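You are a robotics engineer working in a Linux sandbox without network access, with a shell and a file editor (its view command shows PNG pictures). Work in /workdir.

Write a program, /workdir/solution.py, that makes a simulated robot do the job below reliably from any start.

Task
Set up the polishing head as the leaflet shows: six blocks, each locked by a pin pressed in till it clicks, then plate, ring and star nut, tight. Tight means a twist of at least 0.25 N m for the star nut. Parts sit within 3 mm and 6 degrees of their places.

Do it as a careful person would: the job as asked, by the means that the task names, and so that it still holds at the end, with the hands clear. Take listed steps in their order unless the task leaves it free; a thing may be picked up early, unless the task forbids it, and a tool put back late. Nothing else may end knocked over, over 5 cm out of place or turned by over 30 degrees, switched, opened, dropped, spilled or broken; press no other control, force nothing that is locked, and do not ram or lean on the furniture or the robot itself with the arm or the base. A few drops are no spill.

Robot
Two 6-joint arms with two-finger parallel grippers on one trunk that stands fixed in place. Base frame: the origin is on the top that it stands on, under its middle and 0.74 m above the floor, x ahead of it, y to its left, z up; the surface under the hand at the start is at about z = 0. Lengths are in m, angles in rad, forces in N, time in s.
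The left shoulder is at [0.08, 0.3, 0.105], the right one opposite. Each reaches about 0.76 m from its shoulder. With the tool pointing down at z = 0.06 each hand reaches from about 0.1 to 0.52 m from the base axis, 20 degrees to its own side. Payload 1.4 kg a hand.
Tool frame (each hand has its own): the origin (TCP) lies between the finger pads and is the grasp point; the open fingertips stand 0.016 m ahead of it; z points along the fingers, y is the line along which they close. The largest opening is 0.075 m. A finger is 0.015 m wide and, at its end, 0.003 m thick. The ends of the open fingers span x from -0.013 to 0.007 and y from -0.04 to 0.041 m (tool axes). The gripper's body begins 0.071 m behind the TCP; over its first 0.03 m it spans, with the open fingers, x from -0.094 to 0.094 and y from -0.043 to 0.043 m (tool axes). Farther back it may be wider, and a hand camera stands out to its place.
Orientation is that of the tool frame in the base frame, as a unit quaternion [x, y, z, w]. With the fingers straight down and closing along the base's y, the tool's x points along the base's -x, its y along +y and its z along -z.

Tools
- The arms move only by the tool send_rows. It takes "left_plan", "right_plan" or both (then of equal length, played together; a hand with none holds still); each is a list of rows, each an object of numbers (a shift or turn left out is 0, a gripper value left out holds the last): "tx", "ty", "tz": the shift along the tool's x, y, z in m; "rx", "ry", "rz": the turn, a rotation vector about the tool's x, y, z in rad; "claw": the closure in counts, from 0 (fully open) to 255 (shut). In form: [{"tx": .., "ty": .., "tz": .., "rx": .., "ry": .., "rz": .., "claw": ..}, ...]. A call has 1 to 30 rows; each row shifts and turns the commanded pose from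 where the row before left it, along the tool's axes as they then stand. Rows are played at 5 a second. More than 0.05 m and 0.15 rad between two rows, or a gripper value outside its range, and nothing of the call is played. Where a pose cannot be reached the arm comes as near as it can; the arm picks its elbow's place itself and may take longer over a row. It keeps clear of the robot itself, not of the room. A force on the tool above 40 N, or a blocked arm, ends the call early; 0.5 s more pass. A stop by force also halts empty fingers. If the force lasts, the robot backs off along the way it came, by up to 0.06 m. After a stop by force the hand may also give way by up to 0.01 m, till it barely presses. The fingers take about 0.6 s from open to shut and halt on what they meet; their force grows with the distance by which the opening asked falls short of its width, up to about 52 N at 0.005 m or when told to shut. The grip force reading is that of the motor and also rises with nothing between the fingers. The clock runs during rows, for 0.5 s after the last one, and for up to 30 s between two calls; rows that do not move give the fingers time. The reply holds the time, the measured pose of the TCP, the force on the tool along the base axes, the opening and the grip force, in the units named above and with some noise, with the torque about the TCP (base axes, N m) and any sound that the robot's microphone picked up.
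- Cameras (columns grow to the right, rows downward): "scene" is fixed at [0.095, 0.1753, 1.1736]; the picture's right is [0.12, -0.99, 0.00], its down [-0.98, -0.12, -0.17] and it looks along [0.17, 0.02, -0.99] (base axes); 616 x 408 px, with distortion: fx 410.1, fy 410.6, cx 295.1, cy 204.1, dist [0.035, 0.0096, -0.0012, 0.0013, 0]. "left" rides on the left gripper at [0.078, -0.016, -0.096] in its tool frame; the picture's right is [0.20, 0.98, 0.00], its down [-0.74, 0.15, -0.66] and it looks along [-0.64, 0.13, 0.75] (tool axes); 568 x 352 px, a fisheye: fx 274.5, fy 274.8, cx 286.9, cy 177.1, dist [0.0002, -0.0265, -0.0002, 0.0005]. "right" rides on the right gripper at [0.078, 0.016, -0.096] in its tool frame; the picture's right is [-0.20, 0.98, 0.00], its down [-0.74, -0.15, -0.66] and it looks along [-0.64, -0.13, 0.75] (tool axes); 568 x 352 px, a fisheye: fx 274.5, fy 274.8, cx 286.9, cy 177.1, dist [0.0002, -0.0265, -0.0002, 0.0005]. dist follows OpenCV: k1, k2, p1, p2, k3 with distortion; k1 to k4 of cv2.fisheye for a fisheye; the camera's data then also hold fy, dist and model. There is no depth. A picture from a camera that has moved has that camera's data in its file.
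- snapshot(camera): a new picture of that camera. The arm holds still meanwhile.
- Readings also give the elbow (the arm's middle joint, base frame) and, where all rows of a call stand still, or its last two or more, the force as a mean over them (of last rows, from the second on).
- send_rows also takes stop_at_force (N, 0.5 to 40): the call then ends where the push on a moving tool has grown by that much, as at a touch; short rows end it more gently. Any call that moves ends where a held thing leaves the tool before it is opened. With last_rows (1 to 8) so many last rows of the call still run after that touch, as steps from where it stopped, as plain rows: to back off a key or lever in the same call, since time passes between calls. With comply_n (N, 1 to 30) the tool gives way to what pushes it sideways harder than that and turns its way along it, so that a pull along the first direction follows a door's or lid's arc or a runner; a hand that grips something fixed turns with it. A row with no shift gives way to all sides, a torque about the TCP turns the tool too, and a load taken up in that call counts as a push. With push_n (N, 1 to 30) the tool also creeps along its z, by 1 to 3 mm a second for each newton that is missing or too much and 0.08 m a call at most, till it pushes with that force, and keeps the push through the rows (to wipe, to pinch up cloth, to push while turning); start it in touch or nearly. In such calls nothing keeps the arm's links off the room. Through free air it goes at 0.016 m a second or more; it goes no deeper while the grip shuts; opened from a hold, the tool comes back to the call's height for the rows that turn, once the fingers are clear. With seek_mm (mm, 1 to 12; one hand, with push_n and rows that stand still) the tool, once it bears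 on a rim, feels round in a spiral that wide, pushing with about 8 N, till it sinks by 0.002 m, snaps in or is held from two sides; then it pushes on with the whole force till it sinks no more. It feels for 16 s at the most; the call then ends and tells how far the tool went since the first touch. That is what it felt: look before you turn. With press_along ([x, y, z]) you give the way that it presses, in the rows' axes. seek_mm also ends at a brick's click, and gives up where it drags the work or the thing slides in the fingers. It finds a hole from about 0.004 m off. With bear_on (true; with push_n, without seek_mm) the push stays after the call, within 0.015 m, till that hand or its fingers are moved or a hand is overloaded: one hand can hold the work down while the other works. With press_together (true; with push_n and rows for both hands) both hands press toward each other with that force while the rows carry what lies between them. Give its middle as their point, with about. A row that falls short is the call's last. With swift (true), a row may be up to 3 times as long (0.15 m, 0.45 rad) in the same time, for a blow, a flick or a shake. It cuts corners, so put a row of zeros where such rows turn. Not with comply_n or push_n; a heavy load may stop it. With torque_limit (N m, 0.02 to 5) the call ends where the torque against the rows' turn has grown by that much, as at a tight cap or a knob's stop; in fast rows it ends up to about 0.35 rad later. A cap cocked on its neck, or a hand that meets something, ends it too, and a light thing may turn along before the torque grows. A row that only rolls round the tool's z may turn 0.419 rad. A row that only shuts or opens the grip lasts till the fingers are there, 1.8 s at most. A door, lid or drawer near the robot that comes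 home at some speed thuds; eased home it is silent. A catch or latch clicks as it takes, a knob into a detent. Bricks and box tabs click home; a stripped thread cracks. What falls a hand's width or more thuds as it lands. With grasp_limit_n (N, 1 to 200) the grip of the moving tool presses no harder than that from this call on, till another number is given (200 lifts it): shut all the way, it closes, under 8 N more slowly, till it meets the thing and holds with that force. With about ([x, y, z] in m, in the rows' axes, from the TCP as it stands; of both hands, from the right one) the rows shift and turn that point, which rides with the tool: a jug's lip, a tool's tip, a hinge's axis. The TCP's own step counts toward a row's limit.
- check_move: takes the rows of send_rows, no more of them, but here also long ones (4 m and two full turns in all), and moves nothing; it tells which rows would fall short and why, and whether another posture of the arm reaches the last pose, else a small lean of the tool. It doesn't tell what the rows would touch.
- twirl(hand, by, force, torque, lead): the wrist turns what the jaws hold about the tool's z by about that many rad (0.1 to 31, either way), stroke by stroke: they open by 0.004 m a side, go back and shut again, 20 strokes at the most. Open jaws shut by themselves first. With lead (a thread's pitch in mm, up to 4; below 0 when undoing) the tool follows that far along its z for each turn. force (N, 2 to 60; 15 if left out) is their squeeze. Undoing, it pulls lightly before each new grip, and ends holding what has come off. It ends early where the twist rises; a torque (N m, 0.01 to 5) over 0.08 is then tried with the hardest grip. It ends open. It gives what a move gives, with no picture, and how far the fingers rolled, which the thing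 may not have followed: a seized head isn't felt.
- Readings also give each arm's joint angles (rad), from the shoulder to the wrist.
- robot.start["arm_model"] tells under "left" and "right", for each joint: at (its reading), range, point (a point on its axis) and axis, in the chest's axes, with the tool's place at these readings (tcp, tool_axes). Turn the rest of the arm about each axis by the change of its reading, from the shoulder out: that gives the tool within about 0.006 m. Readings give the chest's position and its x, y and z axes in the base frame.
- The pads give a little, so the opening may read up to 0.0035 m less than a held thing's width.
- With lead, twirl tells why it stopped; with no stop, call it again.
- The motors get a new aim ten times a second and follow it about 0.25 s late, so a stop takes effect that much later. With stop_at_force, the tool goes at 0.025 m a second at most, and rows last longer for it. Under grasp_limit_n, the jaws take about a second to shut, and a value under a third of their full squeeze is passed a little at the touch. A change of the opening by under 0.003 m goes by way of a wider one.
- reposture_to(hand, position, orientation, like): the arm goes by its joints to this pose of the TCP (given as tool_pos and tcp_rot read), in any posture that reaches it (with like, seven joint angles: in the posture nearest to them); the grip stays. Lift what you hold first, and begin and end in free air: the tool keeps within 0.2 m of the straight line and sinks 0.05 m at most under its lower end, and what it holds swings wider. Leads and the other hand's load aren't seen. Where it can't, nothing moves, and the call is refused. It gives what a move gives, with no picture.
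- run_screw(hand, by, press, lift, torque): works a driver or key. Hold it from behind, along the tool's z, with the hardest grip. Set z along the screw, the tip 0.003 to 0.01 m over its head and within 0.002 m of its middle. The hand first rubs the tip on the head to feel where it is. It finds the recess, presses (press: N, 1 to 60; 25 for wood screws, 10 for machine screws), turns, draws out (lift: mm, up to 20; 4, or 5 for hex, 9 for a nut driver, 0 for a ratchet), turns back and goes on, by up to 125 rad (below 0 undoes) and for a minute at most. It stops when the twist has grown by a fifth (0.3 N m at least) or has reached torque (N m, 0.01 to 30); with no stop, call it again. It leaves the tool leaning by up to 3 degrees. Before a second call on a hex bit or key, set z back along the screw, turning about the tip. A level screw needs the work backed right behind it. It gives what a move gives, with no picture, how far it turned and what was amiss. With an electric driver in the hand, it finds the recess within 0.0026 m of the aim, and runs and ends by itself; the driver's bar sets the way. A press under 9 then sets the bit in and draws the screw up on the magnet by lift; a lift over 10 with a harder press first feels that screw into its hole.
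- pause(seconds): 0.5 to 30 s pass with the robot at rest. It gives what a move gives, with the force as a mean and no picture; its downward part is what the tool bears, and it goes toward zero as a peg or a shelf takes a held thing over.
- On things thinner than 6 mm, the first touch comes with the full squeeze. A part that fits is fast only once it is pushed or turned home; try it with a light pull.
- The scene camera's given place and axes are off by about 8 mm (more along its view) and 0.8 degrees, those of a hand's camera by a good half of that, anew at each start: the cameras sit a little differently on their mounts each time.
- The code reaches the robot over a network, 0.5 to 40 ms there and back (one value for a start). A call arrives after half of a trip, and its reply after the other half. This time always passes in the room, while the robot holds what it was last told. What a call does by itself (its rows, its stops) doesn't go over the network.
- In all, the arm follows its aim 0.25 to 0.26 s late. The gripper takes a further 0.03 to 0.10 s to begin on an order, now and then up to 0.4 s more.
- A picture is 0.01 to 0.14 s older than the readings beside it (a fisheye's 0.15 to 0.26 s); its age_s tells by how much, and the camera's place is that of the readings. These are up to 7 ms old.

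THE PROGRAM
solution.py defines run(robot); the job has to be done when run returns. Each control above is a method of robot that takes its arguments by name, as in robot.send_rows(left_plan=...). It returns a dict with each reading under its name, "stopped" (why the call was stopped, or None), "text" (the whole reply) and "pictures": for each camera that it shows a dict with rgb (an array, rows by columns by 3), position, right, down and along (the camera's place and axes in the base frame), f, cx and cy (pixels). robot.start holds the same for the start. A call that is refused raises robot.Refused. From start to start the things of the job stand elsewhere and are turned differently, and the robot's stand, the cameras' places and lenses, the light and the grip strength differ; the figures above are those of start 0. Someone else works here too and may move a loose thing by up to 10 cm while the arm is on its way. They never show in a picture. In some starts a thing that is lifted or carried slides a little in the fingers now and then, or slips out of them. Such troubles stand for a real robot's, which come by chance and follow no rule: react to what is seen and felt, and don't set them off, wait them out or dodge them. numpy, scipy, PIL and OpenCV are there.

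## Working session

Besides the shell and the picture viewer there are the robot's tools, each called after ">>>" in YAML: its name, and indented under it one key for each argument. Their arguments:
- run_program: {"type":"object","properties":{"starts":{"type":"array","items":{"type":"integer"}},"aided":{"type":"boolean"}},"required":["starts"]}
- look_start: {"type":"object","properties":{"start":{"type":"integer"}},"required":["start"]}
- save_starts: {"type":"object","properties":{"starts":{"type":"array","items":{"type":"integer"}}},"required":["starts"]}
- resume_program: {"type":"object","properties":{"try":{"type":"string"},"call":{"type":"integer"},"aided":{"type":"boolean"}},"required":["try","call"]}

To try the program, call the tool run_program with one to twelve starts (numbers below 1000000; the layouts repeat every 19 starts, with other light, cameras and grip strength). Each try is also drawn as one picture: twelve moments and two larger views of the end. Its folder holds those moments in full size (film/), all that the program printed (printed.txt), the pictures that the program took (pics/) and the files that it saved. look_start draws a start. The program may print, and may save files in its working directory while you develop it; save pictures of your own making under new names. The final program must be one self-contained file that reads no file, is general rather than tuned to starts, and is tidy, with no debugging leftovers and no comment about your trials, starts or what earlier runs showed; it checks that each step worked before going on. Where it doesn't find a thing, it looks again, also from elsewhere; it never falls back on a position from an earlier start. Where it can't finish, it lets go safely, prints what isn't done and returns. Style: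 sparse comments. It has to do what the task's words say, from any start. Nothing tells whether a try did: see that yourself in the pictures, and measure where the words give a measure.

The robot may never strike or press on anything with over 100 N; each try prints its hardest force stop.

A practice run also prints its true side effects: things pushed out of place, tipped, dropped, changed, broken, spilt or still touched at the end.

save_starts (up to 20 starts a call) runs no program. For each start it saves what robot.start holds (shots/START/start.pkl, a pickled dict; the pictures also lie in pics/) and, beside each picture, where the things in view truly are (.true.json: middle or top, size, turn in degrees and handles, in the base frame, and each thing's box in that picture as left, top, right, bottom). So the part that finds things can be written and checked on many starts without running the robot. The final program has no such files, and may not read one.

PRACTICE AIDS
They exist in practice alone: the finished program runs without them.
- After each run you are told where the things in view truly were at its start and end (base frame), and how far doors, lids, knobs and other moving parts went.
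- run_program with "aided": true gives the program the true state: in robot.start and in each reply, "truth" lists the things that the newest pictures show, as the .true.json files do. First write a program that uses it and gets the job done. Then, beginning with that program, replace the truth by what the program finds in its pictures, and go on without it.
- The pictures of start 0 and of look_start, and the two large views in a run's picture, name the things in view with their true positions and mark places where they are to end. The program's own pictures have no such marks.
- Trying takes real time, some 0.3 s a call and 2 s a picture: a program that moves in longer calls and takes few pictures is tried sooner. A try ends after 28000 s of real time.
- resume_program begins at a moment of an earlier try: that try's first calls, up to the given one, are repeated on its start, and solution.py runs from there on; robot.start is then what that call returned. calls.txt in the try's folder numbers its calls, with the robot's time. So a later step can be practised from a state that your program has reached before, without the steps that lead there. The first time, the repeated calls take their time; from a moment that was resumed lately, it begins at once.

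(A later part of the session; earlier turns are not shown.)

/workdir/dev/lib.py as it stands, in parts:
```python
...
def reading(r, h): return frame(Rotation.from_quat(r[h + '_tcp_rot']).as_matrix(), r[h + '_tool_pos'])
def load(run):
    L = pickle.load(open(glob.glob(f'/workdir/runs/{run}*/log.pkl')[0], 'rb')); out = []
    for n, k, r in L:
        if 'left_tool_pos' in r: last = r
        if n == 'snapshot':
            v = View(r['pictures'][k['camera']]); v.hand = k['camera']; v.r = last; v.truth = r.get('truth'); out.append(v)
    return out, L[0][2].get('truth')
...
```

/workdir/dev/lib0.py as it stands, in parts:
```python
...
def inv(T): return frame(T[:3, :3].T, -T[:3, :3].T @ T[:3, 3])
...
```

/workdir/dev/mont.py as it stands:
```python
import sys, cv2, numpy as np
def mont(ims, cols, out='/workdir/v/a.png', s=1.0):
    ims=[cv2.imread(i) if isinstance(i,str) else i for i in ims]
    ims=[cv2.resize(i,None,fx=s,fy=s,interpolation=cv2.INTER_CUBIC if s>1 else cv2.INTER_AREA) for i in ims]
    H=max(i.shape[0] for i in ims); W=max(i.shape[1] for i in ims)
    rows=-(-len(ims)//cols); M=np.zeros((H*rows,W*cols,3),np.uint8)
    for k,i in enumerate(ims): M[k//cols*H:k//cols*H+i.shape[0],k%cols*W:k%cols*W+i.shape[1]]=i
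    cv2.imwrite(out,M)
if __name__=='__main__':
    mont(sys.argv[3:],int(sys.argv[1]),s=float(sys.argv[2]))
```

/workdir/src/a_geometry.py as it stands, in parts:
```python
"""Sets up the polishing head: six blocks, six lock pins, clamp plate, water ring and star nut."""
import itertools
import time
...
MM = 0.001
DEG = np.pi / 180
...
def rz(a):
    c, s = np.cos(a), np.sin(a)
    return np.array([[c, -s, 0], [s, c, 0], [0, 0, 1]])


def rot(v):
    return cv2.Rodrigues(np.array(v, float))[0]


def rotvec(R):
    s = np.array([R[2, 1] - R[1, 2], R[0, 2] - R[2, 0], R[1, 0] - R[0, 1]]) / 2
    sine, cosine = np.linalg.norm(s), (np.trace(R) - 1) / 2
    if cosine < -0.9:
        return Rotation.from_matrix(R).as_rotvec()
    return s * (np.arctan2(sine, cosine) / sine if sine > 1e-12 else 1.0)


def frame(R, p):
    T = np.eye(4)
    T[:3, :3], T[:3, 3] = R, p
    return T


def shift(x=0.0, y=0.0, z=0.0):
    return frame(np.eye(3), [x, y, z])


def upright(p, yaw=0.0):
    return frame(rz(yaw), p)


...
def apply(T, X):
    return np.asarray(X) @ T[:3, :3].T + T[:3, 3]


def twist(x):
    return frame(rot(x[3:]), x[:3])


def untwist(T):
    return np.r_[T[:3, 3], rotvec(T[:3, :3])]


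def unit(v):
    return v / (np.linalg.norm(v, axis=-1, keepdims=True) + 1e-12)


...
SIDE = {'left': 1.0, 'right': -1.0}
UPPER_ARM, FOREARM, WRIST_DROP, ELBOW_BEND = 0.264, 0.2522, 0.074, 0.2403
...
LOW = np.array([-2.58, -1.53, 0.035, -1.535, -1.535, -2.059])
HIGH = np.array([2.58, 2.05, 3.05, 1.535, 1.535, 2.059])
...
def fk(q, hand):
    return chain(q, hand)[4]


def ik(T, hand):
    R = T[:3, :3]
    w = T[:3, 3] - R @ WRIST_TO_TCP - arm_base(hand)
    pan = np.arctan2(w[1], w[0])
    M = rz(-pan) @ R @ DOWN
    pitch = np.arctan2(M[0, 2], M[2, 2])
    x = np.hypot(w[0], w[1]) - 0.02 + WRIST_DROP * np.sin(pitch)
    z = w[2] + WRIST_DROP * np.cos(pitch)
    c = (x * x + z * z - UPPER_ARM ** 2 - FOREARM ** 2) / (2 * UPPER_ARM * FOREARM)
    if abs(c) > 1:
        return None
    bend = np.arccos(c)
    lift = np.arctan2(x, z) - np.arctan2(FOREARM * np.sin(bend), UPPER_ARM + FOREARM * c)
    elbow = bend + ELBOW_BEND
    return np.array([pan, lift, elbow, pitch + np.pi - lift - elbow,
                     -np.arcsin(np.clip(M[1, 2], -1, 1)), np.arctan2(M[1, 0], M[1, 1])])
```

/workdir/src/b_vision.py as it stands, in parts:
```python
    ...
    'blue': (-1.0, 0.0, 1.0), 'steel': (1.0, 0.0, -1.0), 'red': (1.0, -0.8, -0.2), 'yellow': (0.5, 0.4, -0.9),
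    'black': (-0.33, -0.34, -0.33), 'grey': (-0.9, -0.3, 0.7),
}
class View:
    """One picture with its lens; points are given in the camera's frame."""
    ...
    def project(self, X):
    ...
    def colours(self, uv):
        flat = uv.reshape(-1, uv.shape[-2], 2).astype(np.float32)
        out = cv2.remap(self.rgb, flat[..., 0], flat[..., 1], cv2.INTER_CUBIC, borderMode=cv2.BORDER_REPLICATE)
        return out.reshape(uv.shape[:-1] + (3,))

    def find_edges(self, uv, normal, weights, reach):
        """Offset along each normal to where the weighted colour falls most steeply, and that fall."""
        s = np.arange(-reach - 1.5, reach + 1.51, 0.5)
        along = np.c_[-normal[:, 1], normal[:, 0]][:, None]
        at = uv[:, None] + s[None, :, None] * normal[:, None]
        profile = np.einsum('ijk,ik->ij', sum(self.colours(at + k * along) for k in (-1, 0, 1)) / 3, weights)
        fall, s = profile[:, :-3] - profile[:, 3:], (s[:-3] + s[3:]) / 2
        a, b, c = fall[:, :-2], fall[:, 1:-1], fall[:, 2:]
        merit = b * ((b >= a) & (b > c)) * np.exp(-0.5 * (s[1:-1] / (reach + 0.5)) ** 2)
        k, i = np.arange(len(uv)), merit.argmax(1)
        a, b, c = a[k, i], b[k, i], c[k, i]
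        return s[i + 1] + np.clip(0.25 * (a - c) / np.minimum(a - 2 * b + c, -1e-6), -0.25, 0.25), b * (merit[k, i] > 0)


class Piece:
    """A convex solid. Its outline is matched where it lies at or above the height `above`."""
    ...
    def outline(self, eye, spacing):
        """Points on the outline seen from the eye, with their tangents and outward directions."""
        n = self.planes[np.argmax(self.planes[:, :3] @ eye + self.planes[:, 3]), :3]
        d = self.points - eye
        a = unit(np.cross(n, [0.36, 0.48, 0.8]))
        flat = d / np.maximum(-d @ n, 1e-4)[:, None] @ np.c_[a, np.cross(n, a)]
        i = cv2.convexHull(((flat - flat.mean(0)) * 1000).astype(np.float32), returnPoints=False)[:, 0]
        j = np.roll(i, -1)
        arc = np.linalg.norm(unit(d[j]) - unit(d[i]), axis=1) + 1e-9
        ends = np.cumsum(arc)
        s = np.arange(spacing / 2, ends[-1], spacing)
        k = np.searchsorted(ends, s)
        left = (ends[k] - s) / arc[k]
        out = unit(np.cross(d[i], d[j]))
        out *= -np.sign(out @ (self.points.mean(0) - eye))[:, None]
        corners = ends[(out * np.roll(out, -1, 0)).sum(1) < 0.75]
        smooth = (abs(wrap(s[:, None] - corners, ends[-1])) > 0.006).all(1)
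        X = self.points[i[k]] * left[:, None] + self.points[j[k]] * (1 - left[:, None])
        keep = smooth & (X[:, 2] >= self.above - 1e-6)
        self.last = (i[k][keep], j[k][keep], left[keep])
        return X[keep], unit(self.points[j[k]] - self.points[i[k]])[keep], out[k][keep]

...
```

View /workdir/v/a.png

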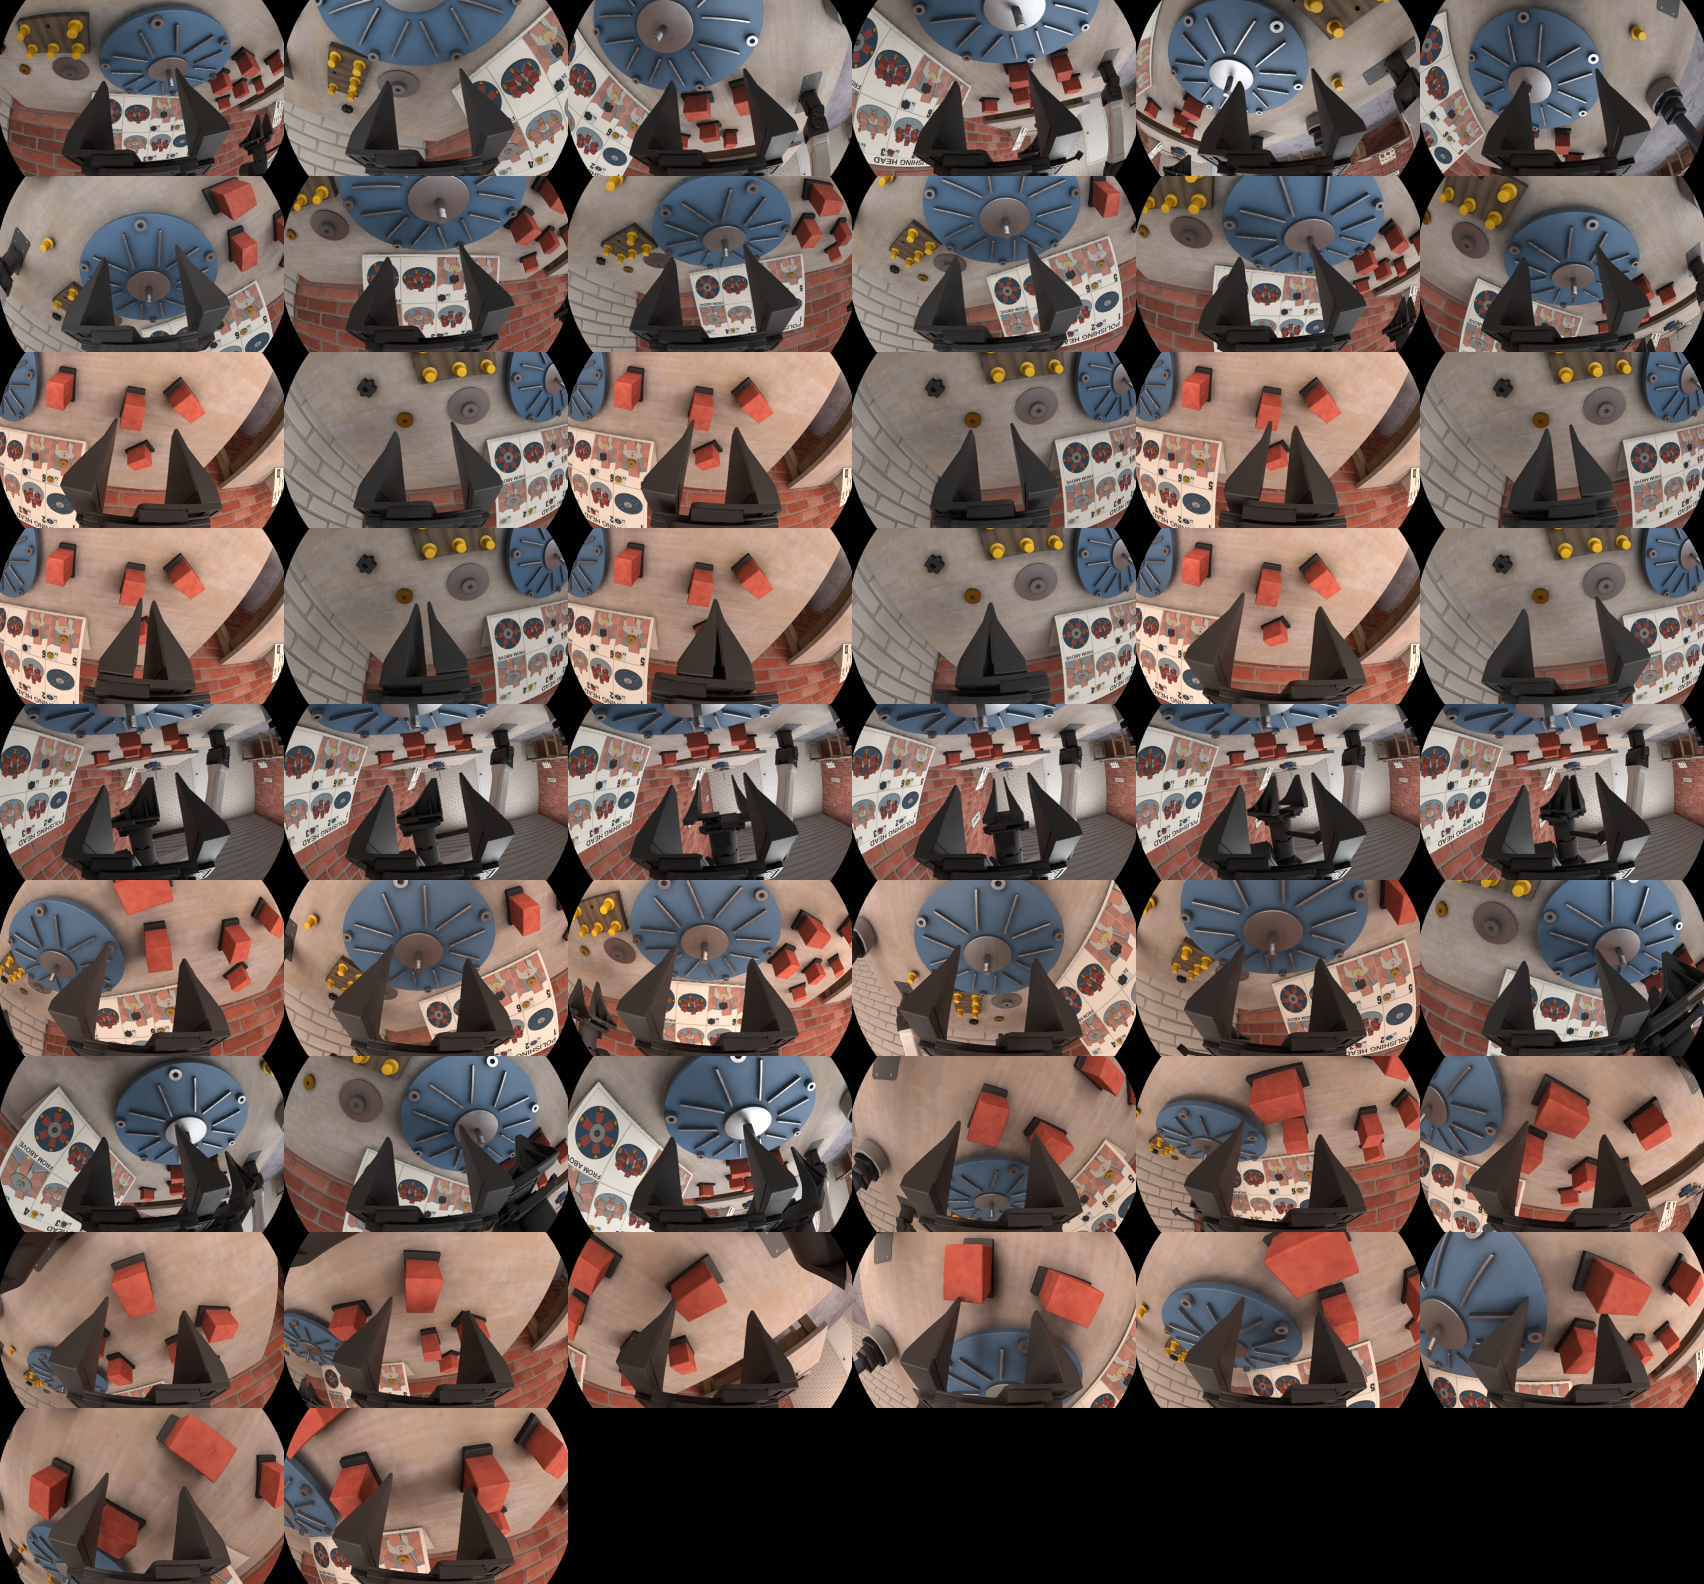

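```bash
cd /workdir/dev; cat > t.py <<'E'
from shapes import *
vs,_=load('004')
ims=[]
for v in vs[50:56]:
    if v.hand!='right': continue
    Z=inv(v.given)@reading(v.r,'left'); w=v.r['left_grip_width']; s=5
    im=cv2.resize((255*(v.rgb[...,::-1]/255)**.45).astype(np.uint8),None,fx=s,fy=s,interpolation=cv2.INTER_CUBIC)
    print(w, inv(Z)[:3,3])
    for sg in (-1,1):
        P=np.array([[5.4,0,-41],[6.5,0,13.4],[-3.5,0,13.4],[-12,0,6.5],[-22,0,-3.8],[-55,0,-41],[-94,0,-71],[-94,0,-101],[94,0,-101],[94,0,-71]])*MM+[0,sg*w/2,0]
        uv=v.project(apply(Z,P))
        cv2.polylines(im,[((uv+.5)*s).astype(np.int32)],False,(0,255,0),1)
    ims.append(im[750:1650,900:1800][::-1,::-1].copy())
mont(ims[1:5],2)
E
python3 t.py
```

```text
0.0751 [ 0.013 -0.304  0.021]
0.0187 [ 0.014 -0.303  0.02 ]
0.0747 [-0.305 -0.025  0.011]
0.0197 [-0.305 -0.023  0.01 ]
0.0752 [ 0.224 -0.203  0.011]
0.0196 [ 0.226 -0.202  0.012]
```

View /workdir/v/a.png

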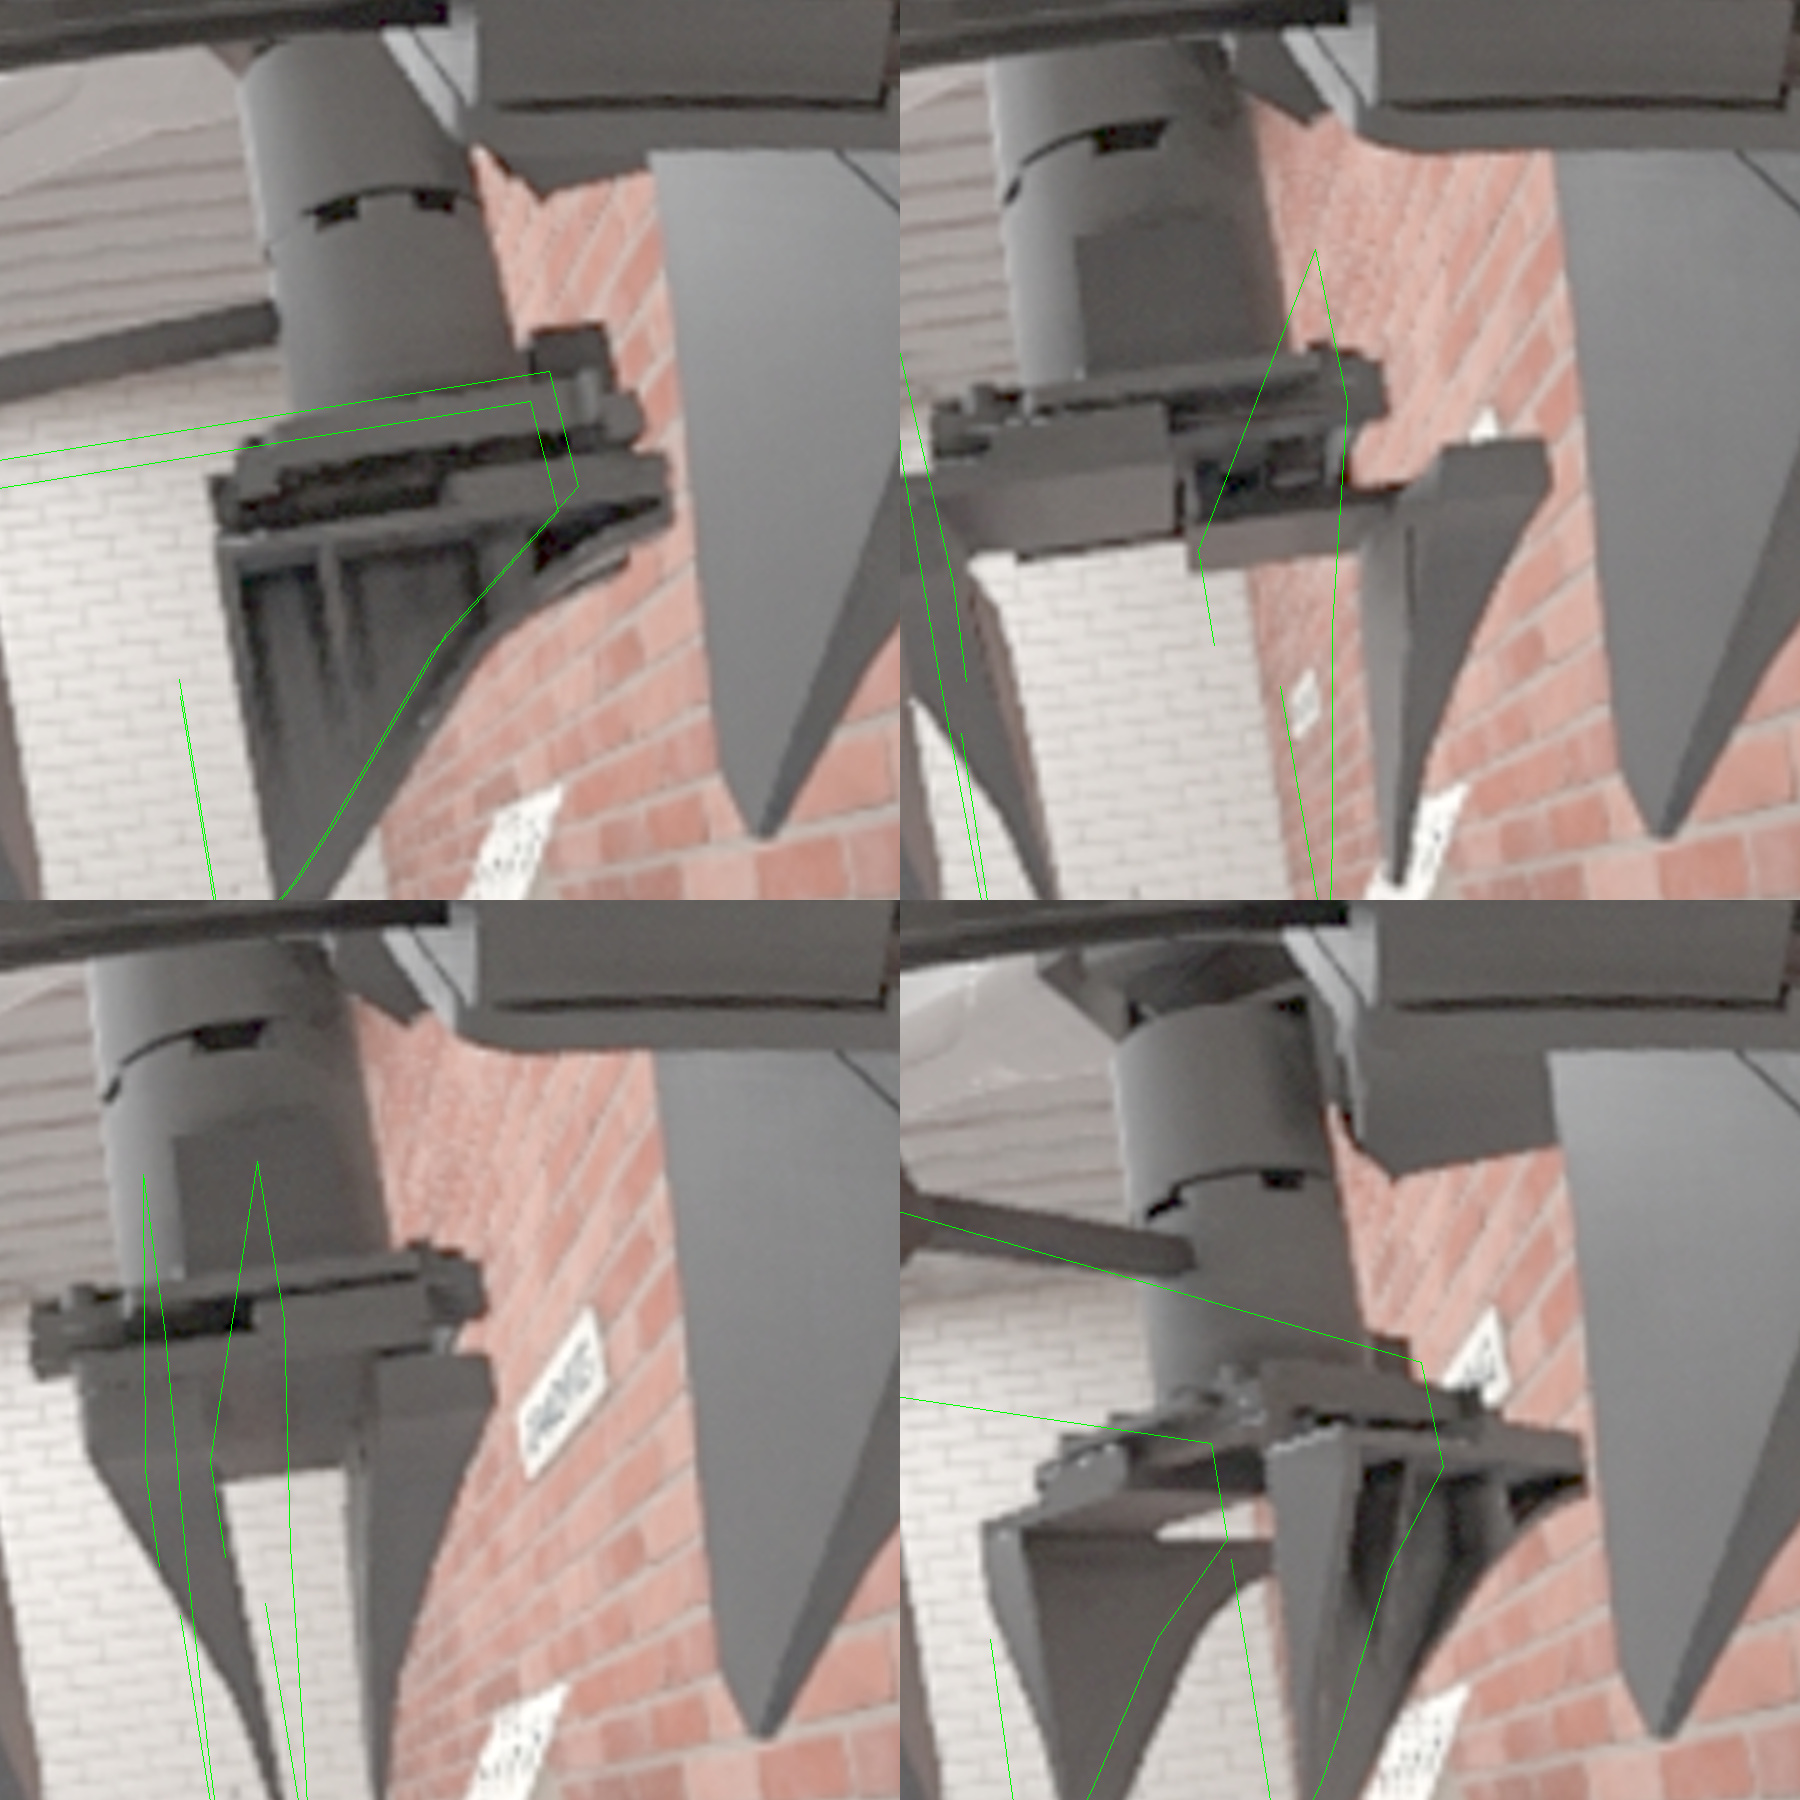

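```bash
cd /workdir; df -h . | tail -1; head -12 runs/007_start10/calls.txt | cut -c1-200
python3 - <<'E'
s=open('src/a_geometry.py').read()
s=s.replace('''def unit(v):''','''def adjoint(T):
    R, A = T[:3, :3], np.zeros((6, 6))
    A[:3, :3], A[3:, 3:], A[:3, 3:] = R, R, np.cross(T[:3, 3], R.T).T
    return A


def between(A, B, share):
    return frame(A[:3, :3] @ rot(share * rotvec(A[:3, :3].T @ B[:3, :3])), A[:3, 3] + share * (B[:3, 3] - A[:3, 3]))


def unit(v):''')
s=s.replace('''def ik(T, hand):''','''def joint_twists(q, hand):
    """How the tool moves in its own frame for each joint's turn."""
    back = inv(fk(q, hand))
    return np.array([untwist(back @ fk(q + step, hand)) for step in 1e-5 * np.eye(6)]).T / 1e-5


def ik(T, hand):''')
open('src/a_geometry.py','w').write(s)
s=open('src/b_vision.py').read()
s=s.replace("""'grey': (-0.9, -0.3, 0.7),""","""'any': (0.0, 0.0, 0.0),""")
s=s.replace("""        profile = np.einsum('ijk,ik->ij', sum(self.colours(at + k * along) for k in (-1, 0, 1)) / 3, weights)
        fall, s = profile[:, :-3] - profile[:, 3:], (s[:-3] + s[3:]) / 2
""","""        profile = sum(self.colours(at + k * along) for k in (-1, 0, 1)) / 3
        change, s = profile[:, :-3] - profile[:, 3:], (s[:-3] + s[3:]) / 2
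        fall = np.where(weights.any(1)[:, None], np.einsum('ijk,ik->ij', change, weights), np.linalg.norm(change, axis=2))
""")
s=s.replace("        self.last = (i[k][keep], j[k][keep], left[keep])\n","        self.last = (i[k][keep], j[k][keep], left[keep])  #DEV\n")
open('src/b_vision.py','w').write(s)
E
cat > src/c_shapes.py <<'E'
# ---------------------------------------------------------------- shapes (given in mm)

DISC_TOP, DISC_RADIUS, SLOT_RADIUS, SOCKET_RADIUS = 31.5 * MM, 143 * MM, 82 * MM, 129.74 * MM
SOCKET_TOP, STUD_TOP, PEG_LENGTH = 11.26 * MM, 47.3 * MM, 9.07 * MM


def turned(profile, sides=32, at=(0, 0)):
    a = np.arange(sides) * 2 * np.pi / sides
    return np.vstack([np.c_[at[0] + r * np.cos(a), at[1] + r * np.sin(a), np.full(sides, z)] for r, z in profile]) * MM


def wedge(x0, w0, x1, w1, z0, z1):
    return np.array([[x, s * w, z] for x, w in ((x0, w0), (x1, w1)) for s in (-1, 1) for z in (z0, z1)]) * MM


def bore(radius, z, at=(0, 0)):
    return Piece(turned([(radius, z - 0.01), (radius, z)], 24, at), 'black', hole=True)


def head_pieces():
    pieces = [Piece(turned([(143, -10), (143, 0)], 120), 'blue', 0),
              Piece(turned([(43.33, 0), (43.33, 7.41)], 60), 'steel', 7.41 * MM),
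              Piece(turned([(5.9, 0), (5.9, 47.3)], 12))]
    for k in range(6):
        A = upright([0, 0, 0], k * np.pi / 3)
        at = 129.74 * A[:2, 0]
        pieces += [Piece(turned([(9.02, 0), (9.02, 11.26)], 32, at), 'steel', SOCKET_TOP), bore(4.0, 11.26, at)]
        for side in (-1, 1):
            rail = [[x, side * y + w, z] for x, y in ((52.17, 21.18), (117.88, 27.23)) for w in (-1.78, 1.78) for z in (0, 8.76)]
            pieces.append(Piece(apply(A, np.array(rail) * MM), 'steel', 8.76 * MM))
    return pieces


def nut_pieces():
    lobes = [Piece(turned([(4.6, 0), (4.6, 15.3), (3.9, 16)], 20, 16.5 * rz(k * np.pi / 3)[:2, 0]), 'black') for k in range(6)]
    return [Piece(turned([(16.1, 0), (16.1, 16)], 48), 'black')] + lobes


SHAPES = {
    'head': head_pieces(),
    'block': [Piece(wedge(-38, 17.78, 38, 24.67, 0, 10.24), 'black'), Piece(wedge(-27.7, 18.1, 27.7, 21.1, 10.24, 57.25), 'red')],
    'pin': [Piece(turned([(3.5, 0), (3.5, 9.07)], 12)), Piece(turned([(13.5, 9.07), (13.5, 11.67), (8.93, 14)]), 'yellow'),
            Piece(turned([(8.93, 14), (8.9, 30.7), (8.06, 32.66), (6.1, 33.5)]), 'yellow')],
    'plate': [Piece(turned([(51, 0), (51, 3.5)], 64), 'any'), Piece(turned([(15.8, 3.5), (15.8, 16)])), bore(6.45, 16)],
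    'ring': [Piece(turned([(20, 0), (20, 10.8)], 48), 'yellow'), bore(6.5, 10.8)],
    'nut': nut_pieces(),
}

# One finger, level by level from its tip: z, back edge, inner face and outer face. Its front edge is straight.
FINGER = [(13.4, -3.5, -0.65, 1.95), (6.5, -12.1, -0.25, 3.3), (-3.8, -22.2, 0.35, 4.3), (-41, -55.4, 2.5, 19.75), (-71, -94, 2.5, 32)]


def finger_levels(width, side):
    return np.array([[[x, side * (width / MM / 2 + y), z] for x, y in
                      ((6.3 + z / 64, inner), (6.3 + z / 64, outer), (back, 0.4 * inner + 0.6 * outer), (back, inner))]
                     for z, back, inner, outer in FINGER]) * MM


@functools.cache
def finger_pieces(width):
    pieces = [Piece(wedge(-94, 60, 8, 60, -101, -60))]
    for side in (-1, 1):
        levels = finger_levels(width, side)
        pieces += [Piece(np.vstack(levels[k:k + 2]), 'black', -39 * MM) for k in range(len(levels) - 1)]
    return pieces


def box_points(low, high, spacing):
    axes = [np.linspace(a, b, int((b - a) / spacing) + 2) for a, b in zip(low, high)]
    X = np.array(list(itertools.product(*axes)))
    return X[((X == low) | (X == high)).any(1)] * MM


@functools.cache
def hand_points(hand, width):
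    """Points all over the fingers, the gripper's body, its camera and the wrist, in the tool's frame."""
    points = [box_points((-94, -45, -101), (8, 45, -65), 18), box_points((-80, -36, -260), (-8, 36, -101), 40),
              box_points((60, -17, -130), (96, 17, -78), 16) - [0, 16 * MM * SIDE[hand], 0]]
    for side in (-1, 1):
        levels = finger_levels(width, side)
        levels[0, :, 2] = 15 * MM
        for low, high in zip(levels, levels[1:]):
            for share in np.linspace(0, 1, int((low[0, 2] - high[0, 2]) / (5 * MM)) + 1, endpoint=False):
                ring = low + share * (high - low)
                points.append(np.linspace(ring[1], ring[2], int((ring[1, 0] - ring[2, 0]) / (10 * MM)) + 2))
                points.append(ring[[0, 3]])
    return np.vstack(points)
E
sed -i 's/^import itertools/import functools\nimport itertools/' src/a_geometry.py
cat > src/d_estimate.py <<'E'
# ---------------------------------------------------------------- what is known, and how well

def spread(sideways, height, lean, yaw):
    """Six deviations of a pose from mm and degrees."""
    return np.array([sideways * MM, sideways * MM, height * MM, lean * DEG, lean * DEG, yaw * DEG])


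class Estimate:
    """One Kalman filter over the errors of the arms, the cameras and the things."""

    def __init__(self):
        self.P, self.nodes = np.zeros((0, 0)), []

    def add(self, node, deviations):
        node.estimate, node.span = self, slice(len(self.P), len(self.P) + len(deviations))
        self.P = np.pad(self.P, (0, len(deviations)))
        self.nodes.append(node)
        self.loosen(node.span, deviations)

    def loosen(self, span, deviations, keep=1.0):
        """Keeps that share of these errors and adds new ones."""
        self.P[span] *= keep
        self.P[:, span] *= keep
        self.P[span, span] += np.diag(np.square(deviations))

    def update(self, H, info, pull, certain=True):
        PH = self.P @ H.T
        gain = PH @ np.linalg.inv(np.eye(len(H)) + info @ H @ PH)
        step = gain @ pull
        if certain:
            self.P -= gain @ info @ PH.T
            self.P = (self.P + self.P.T) / 2
        for node in self.nodes:
            node.nudge(step[node.span])


class Body:
    """Something whose pose is estimated, lying on the table or riding on a parent."""

    def __init__(self, estimate, T, deviations, parent=None, kind=None):
        self.T, self.parent, self.kind = T, parent, kind
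        estimate.add(self, deviations)

    @property
    def pose(self):
        return self.T if self.parent is None else self.parent.pose @ self.T

    @property
    def pieces(self):
        return finger_pieces(round(self.parent.width, 4)) if self.kind == 'fingers' else SHAPES[self.kind]

    def carried(self):
        if self.parent is None:
            return np.zeros((6, len(self.estimate.P)))
        return adjoint(inv(self.T)) @ self.parent.jacobian()

    def jacobian(self):
        J = self.carried()
        J[:, self.span] += np.eye(6)
        return J

    def nudge(self, step):
        self.T = self.T @ twist(step)

    def loosen(self, deviations):
        self.estimate.loosen(self.span, deviations)

    def put(self, T, deviations, parent=None):
        self.T, self.parent = T, parent
        self.estimate.loosen(self.span, deviations, keep=0.0)

    def attach(self, parent):
        pose, J, A = self.pose, self.jacobian(), np.eye(len(self.estimate.P))
        self.T, self.parent = pose if parent is None else inv(parent.pose) @ pose, parent
        A[self.span] = J - self.carried()
        self.estimate.P = A @ self.estimate.P @ A.T
E
cat > src/e_arm.py <<'E'
# ---------------------------------------------------------------- the arms

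OPEN = 0.075
FRICTION = np.array([0.35, 1.2, 1.0, 0.75, 0.55, 0.6]) * DEG
BACKLASH = np.array([0.15, 0.0, 0.0, 0.0, 0.12, 0.07]) * DEG
GEAR_GIVE = 0.06
LOCAL_ERROR, LOCAL_RANGE = 0.25 * DEG, 40 * DEG


class Trouble(Exception):
    """A step could not be done as planned."""


class Arm:
    """Moves in the joints' own readings. The true joints differ by offsets, sag and a local error, all estimated."""

    def __init__(self, robot, estimate, hand):
        self.robot, self.hand = robot, hand
        self.errors = np.r_[np.zeros(6), np.zeros(4), np.zeros(6)]
        estimate.add(self, np.r_[np.full(6, 2.2 * DEG), np.full(4, 0.03), np.full(6, LOCAL_ERROR)])
        self.q = None
        self.read(robot.start)
        self.command, self.held, self.sounds = self.q, None, []
        reading = frame(Rotation.from_quat(robot.start[hand + '_tcp_rot']).as_matrix(), robot.start[hand + '_tool_pos'])
        mount = inv(reading) @ View(robot.start['pictures'][hand]).given
        self.camera = Body(estimate, mount, spread(4, 4, 0.4, 0.4), self)
        self.fingers = Body(estimate, np.eye(4), np.zeros(6), self, 'fingers')

    def read(self, reply):
        a, s = reply[self.hand + '_joint angles'], SIDE[self.hand]
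        q = np.array([-s * a[0], a[1], a[3], a[4], s * (a[5] - np.pi / 2), s * a[6]])
        if self.q is not None:
            keep = np.exp(-np.linalg.norm(q - self.q) / LOCAL_RANGE)
            self.errors[10:] *= keep
            self.estimate.loosen(slice(self.span.stop - 6, self.span.stop), np.full(6, LOCAL_ERROR * np.sqrt(1 - keep ** 2)), keep)
        self.q, self.reply = q, reply
        self.width = reply[self.hand + '_grip_width']
        self.force = np.array(reply.get(self.hand + '_mean force', reply[self.hand + '_ft_force']))

    def error_terms(self, q):
        forearm, pitch = q[1] + q[2] - ELBOW_BEND, q[1] + q[2] + q[3] - np.pi
        sag = np.zeros((6, 4))
        sag[1:5] = np.diag([(np.sin(q[1]) + np.sin(forearm) - 1) / 2, np.sin(forearm) - 1, np.sin(pitch), np.sin(q[4])])
        return np.c_[np.eye(6), sag, np.eye(6)]

    def true_joints(self, q, lag=0.0):
        return q + self.error_terms(q) @ self.errors - GEAR_GIVE * lag - BACKLASH * np.tanh(lag / (0.2 * DEG))

    @property
    def pose(self):
        return fk(self.true_joints(self.q, self.command - self.q), self.hand)

    def jacobian(self):
        J = np.zeros((6, len(self.estimate.P)))
        J[:, self.span] = joint_twists(self.true_joints(self.q), self.hand) @ self.error_terms(self.q)
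        return J

    def nudge(self, step):
        self.errors += step

    def joints_for(self, T):
        """The joint readings at which the tool truly has this pose, or None."""
        q = ik(T, self.hand)
        return None if q is None else q - self.error_terms(q) @ self.errors

    def call(self, name, **arguments):
        reply = getattr(self.robot, name)(**arguments)
        self.read(reply)
        return reply

    def rows(self, commands):
        rows, last = [], fk(self.command, self.hand)
        for q in commands:
            T = fk(q, self.hand)
            step = untwist(inv(last) @ T)
            n = int(max(np.linalg.norm(step[:3]) / 0.048, np.linalg.norm(step[3:]) / 0.145)) + 1
            poses = [between(last, T, k / n) for k in range(n + 1)]
            rows += [dict(zip(('tx', 'ty', 'tz', 'rx', 'ry', 'rz'), untwist(inv(A) @ B).tolist())) for A, B in zip(poses, poses[1:])]
            last = T
        return rows

    def play(self, commands, **options):
        rows = self.rows(commands)
        self.command = commands[-1]
        for first in range(0, len(rows), 30):
            reply = self.call('send_rows', **{self.hand + '_plan': rows[first:first + 30]}, **options)
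            if reply['stopped'] or 'out of reach' in reply['text']:
                self.resume()
                raise Trouble(f'the {self.hand} arm was stopped')
        return reply

    def resume(self):
        """Sets the command, unknown after a stop, to where the arm is."""
        T = fk(self.q, self.hand)
        self.command = self.q
        self.call('reposture_to', hand=self.hand, position=T[:3, 3].tolist(),
                  orientation=Rotation.from_matrix(T[:3, :3]).as_quat().tolist())

    def led(self, path):
        """Commands that run ahead of a joint path by what the joints' friction holds back."""
        last, lead, commands = self.q, self.command - self.q, []
        for q in path:
            limit = np.where(lead * (q - last) > 0, np.clip(abs(lead), FRICTION, 1.4 * FRICTION), FRICTION)
            lead = np.clip(lead + 10 * (q - last), -limit, limit)
            commands.append(np.clip(q + lead, LOW + 0.004, HIGH - 0.004))
            last = q
        return commands

    def line(self, T, step=0.012, start=None):
        start = self.pose if start is None else start
        size = untwist(inv(start) @ T)
        n = int(max(np.linalg.norm(size[:3]) / step, np.linalg.norm(size[3:]) / (5 * step))) + 1
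        path = [self.joints_for(between(start, T, k / n)) for k in range(1, n + 1)]
        if any(q is None for q in path):
            raise Trouble(f'the {self.hand} arm cannot reach that far')
        return path

    def glide(self, T, step=0.012):
        commands = self.led(self.line(T, step))
        return self.play(commands + commands[-1:])

    def miss(self, T, point=np.zeros(3)):
        """What is left to go for a point of the tool, and the turn that is left, in the base frame."""
        pose = self.pose
        return np.r_[apply(T, point) - apply(pose, point), rotvec(T[:3, :3] @ pose[:3, :3].T)]

    def motion(self, point=np.zeros(3)):
        """How a point of the tool shifts and turns in the base frame for each joint's turn."""
        R = self.pose[:3, :3]
        return np.kron(np.eye(2), R) @ adjoint(shift(*-point)) @ joint_twists(self.true_joints(self.q), self.hand)

    def settle(self, T, tolerance, point=np.zeros(3), tries=4):
        """Works off what friction left. Shoulder and elbow move by jerks, so the wrist does the fine part."""
        for _ in range(tries):
            miss = self.miss(T, point)
            if np.linalg.norm(miss / tolerance) < 1.3:
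                return True
            A, b = self.motion(point) / tolerance[:, None], miss / tolerance
            for free in ([0, 3, 4, 5], [0, 1, 3, 4, 5], [0, 1, 2, 3, 4, 5]):
                step = np.zeros(6)
                step[free] = np.linalg.solve(A[:, free].T @ A[:, free] + np.eye(len(free)) / (1.5 * DEG) ** 2, A[:, free].T @ b)
                if np.linalg.norm(A @ step - b) < 0.8:
                    break
            self.play(self.led([self.q + step]) * 2)
        return np.linalg.norm(self.miss(T, point) / tolerance) < 1.3

    def claw(self, width):
        self.call('send_rows', **{self.hand + '_plan': [{'claw': round(255 * (1 - np.clip(width / OPEN, 0, 1)))}, {}]})
E
cd dev; python3 -c "
from lib import *
print(len(hand_points('left',.03)))
T=twist([.1,.2,.3,.3,.2,.1]); x=np.array([1,2,3,4,5,6])*1e-6; print(untwist(T@twist(x)@inv(T))*1e6, adjoint(T)@x*1e6)"
```

```text
/dev/vda        252G  1.6G   80G   2% /
1 0.8 s reposture_to
2 1.6 s reposture_to
3 1.6 s check_move
4 1.6 s check_move
5 4.5 s send_rows
6 4.5 s snapshot
7 5.6 s send_rows
8 5.7 s snapshot
9 6.8 s send_rows
10 6.8 s snapshot
11 7.9 s send_rows
12 7.9 s snapshot
592
[1.682 1.985 2.624 4.822 3.563 6.407] [1.682 1.985 2.624 4.822 3.563 6.407]
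```

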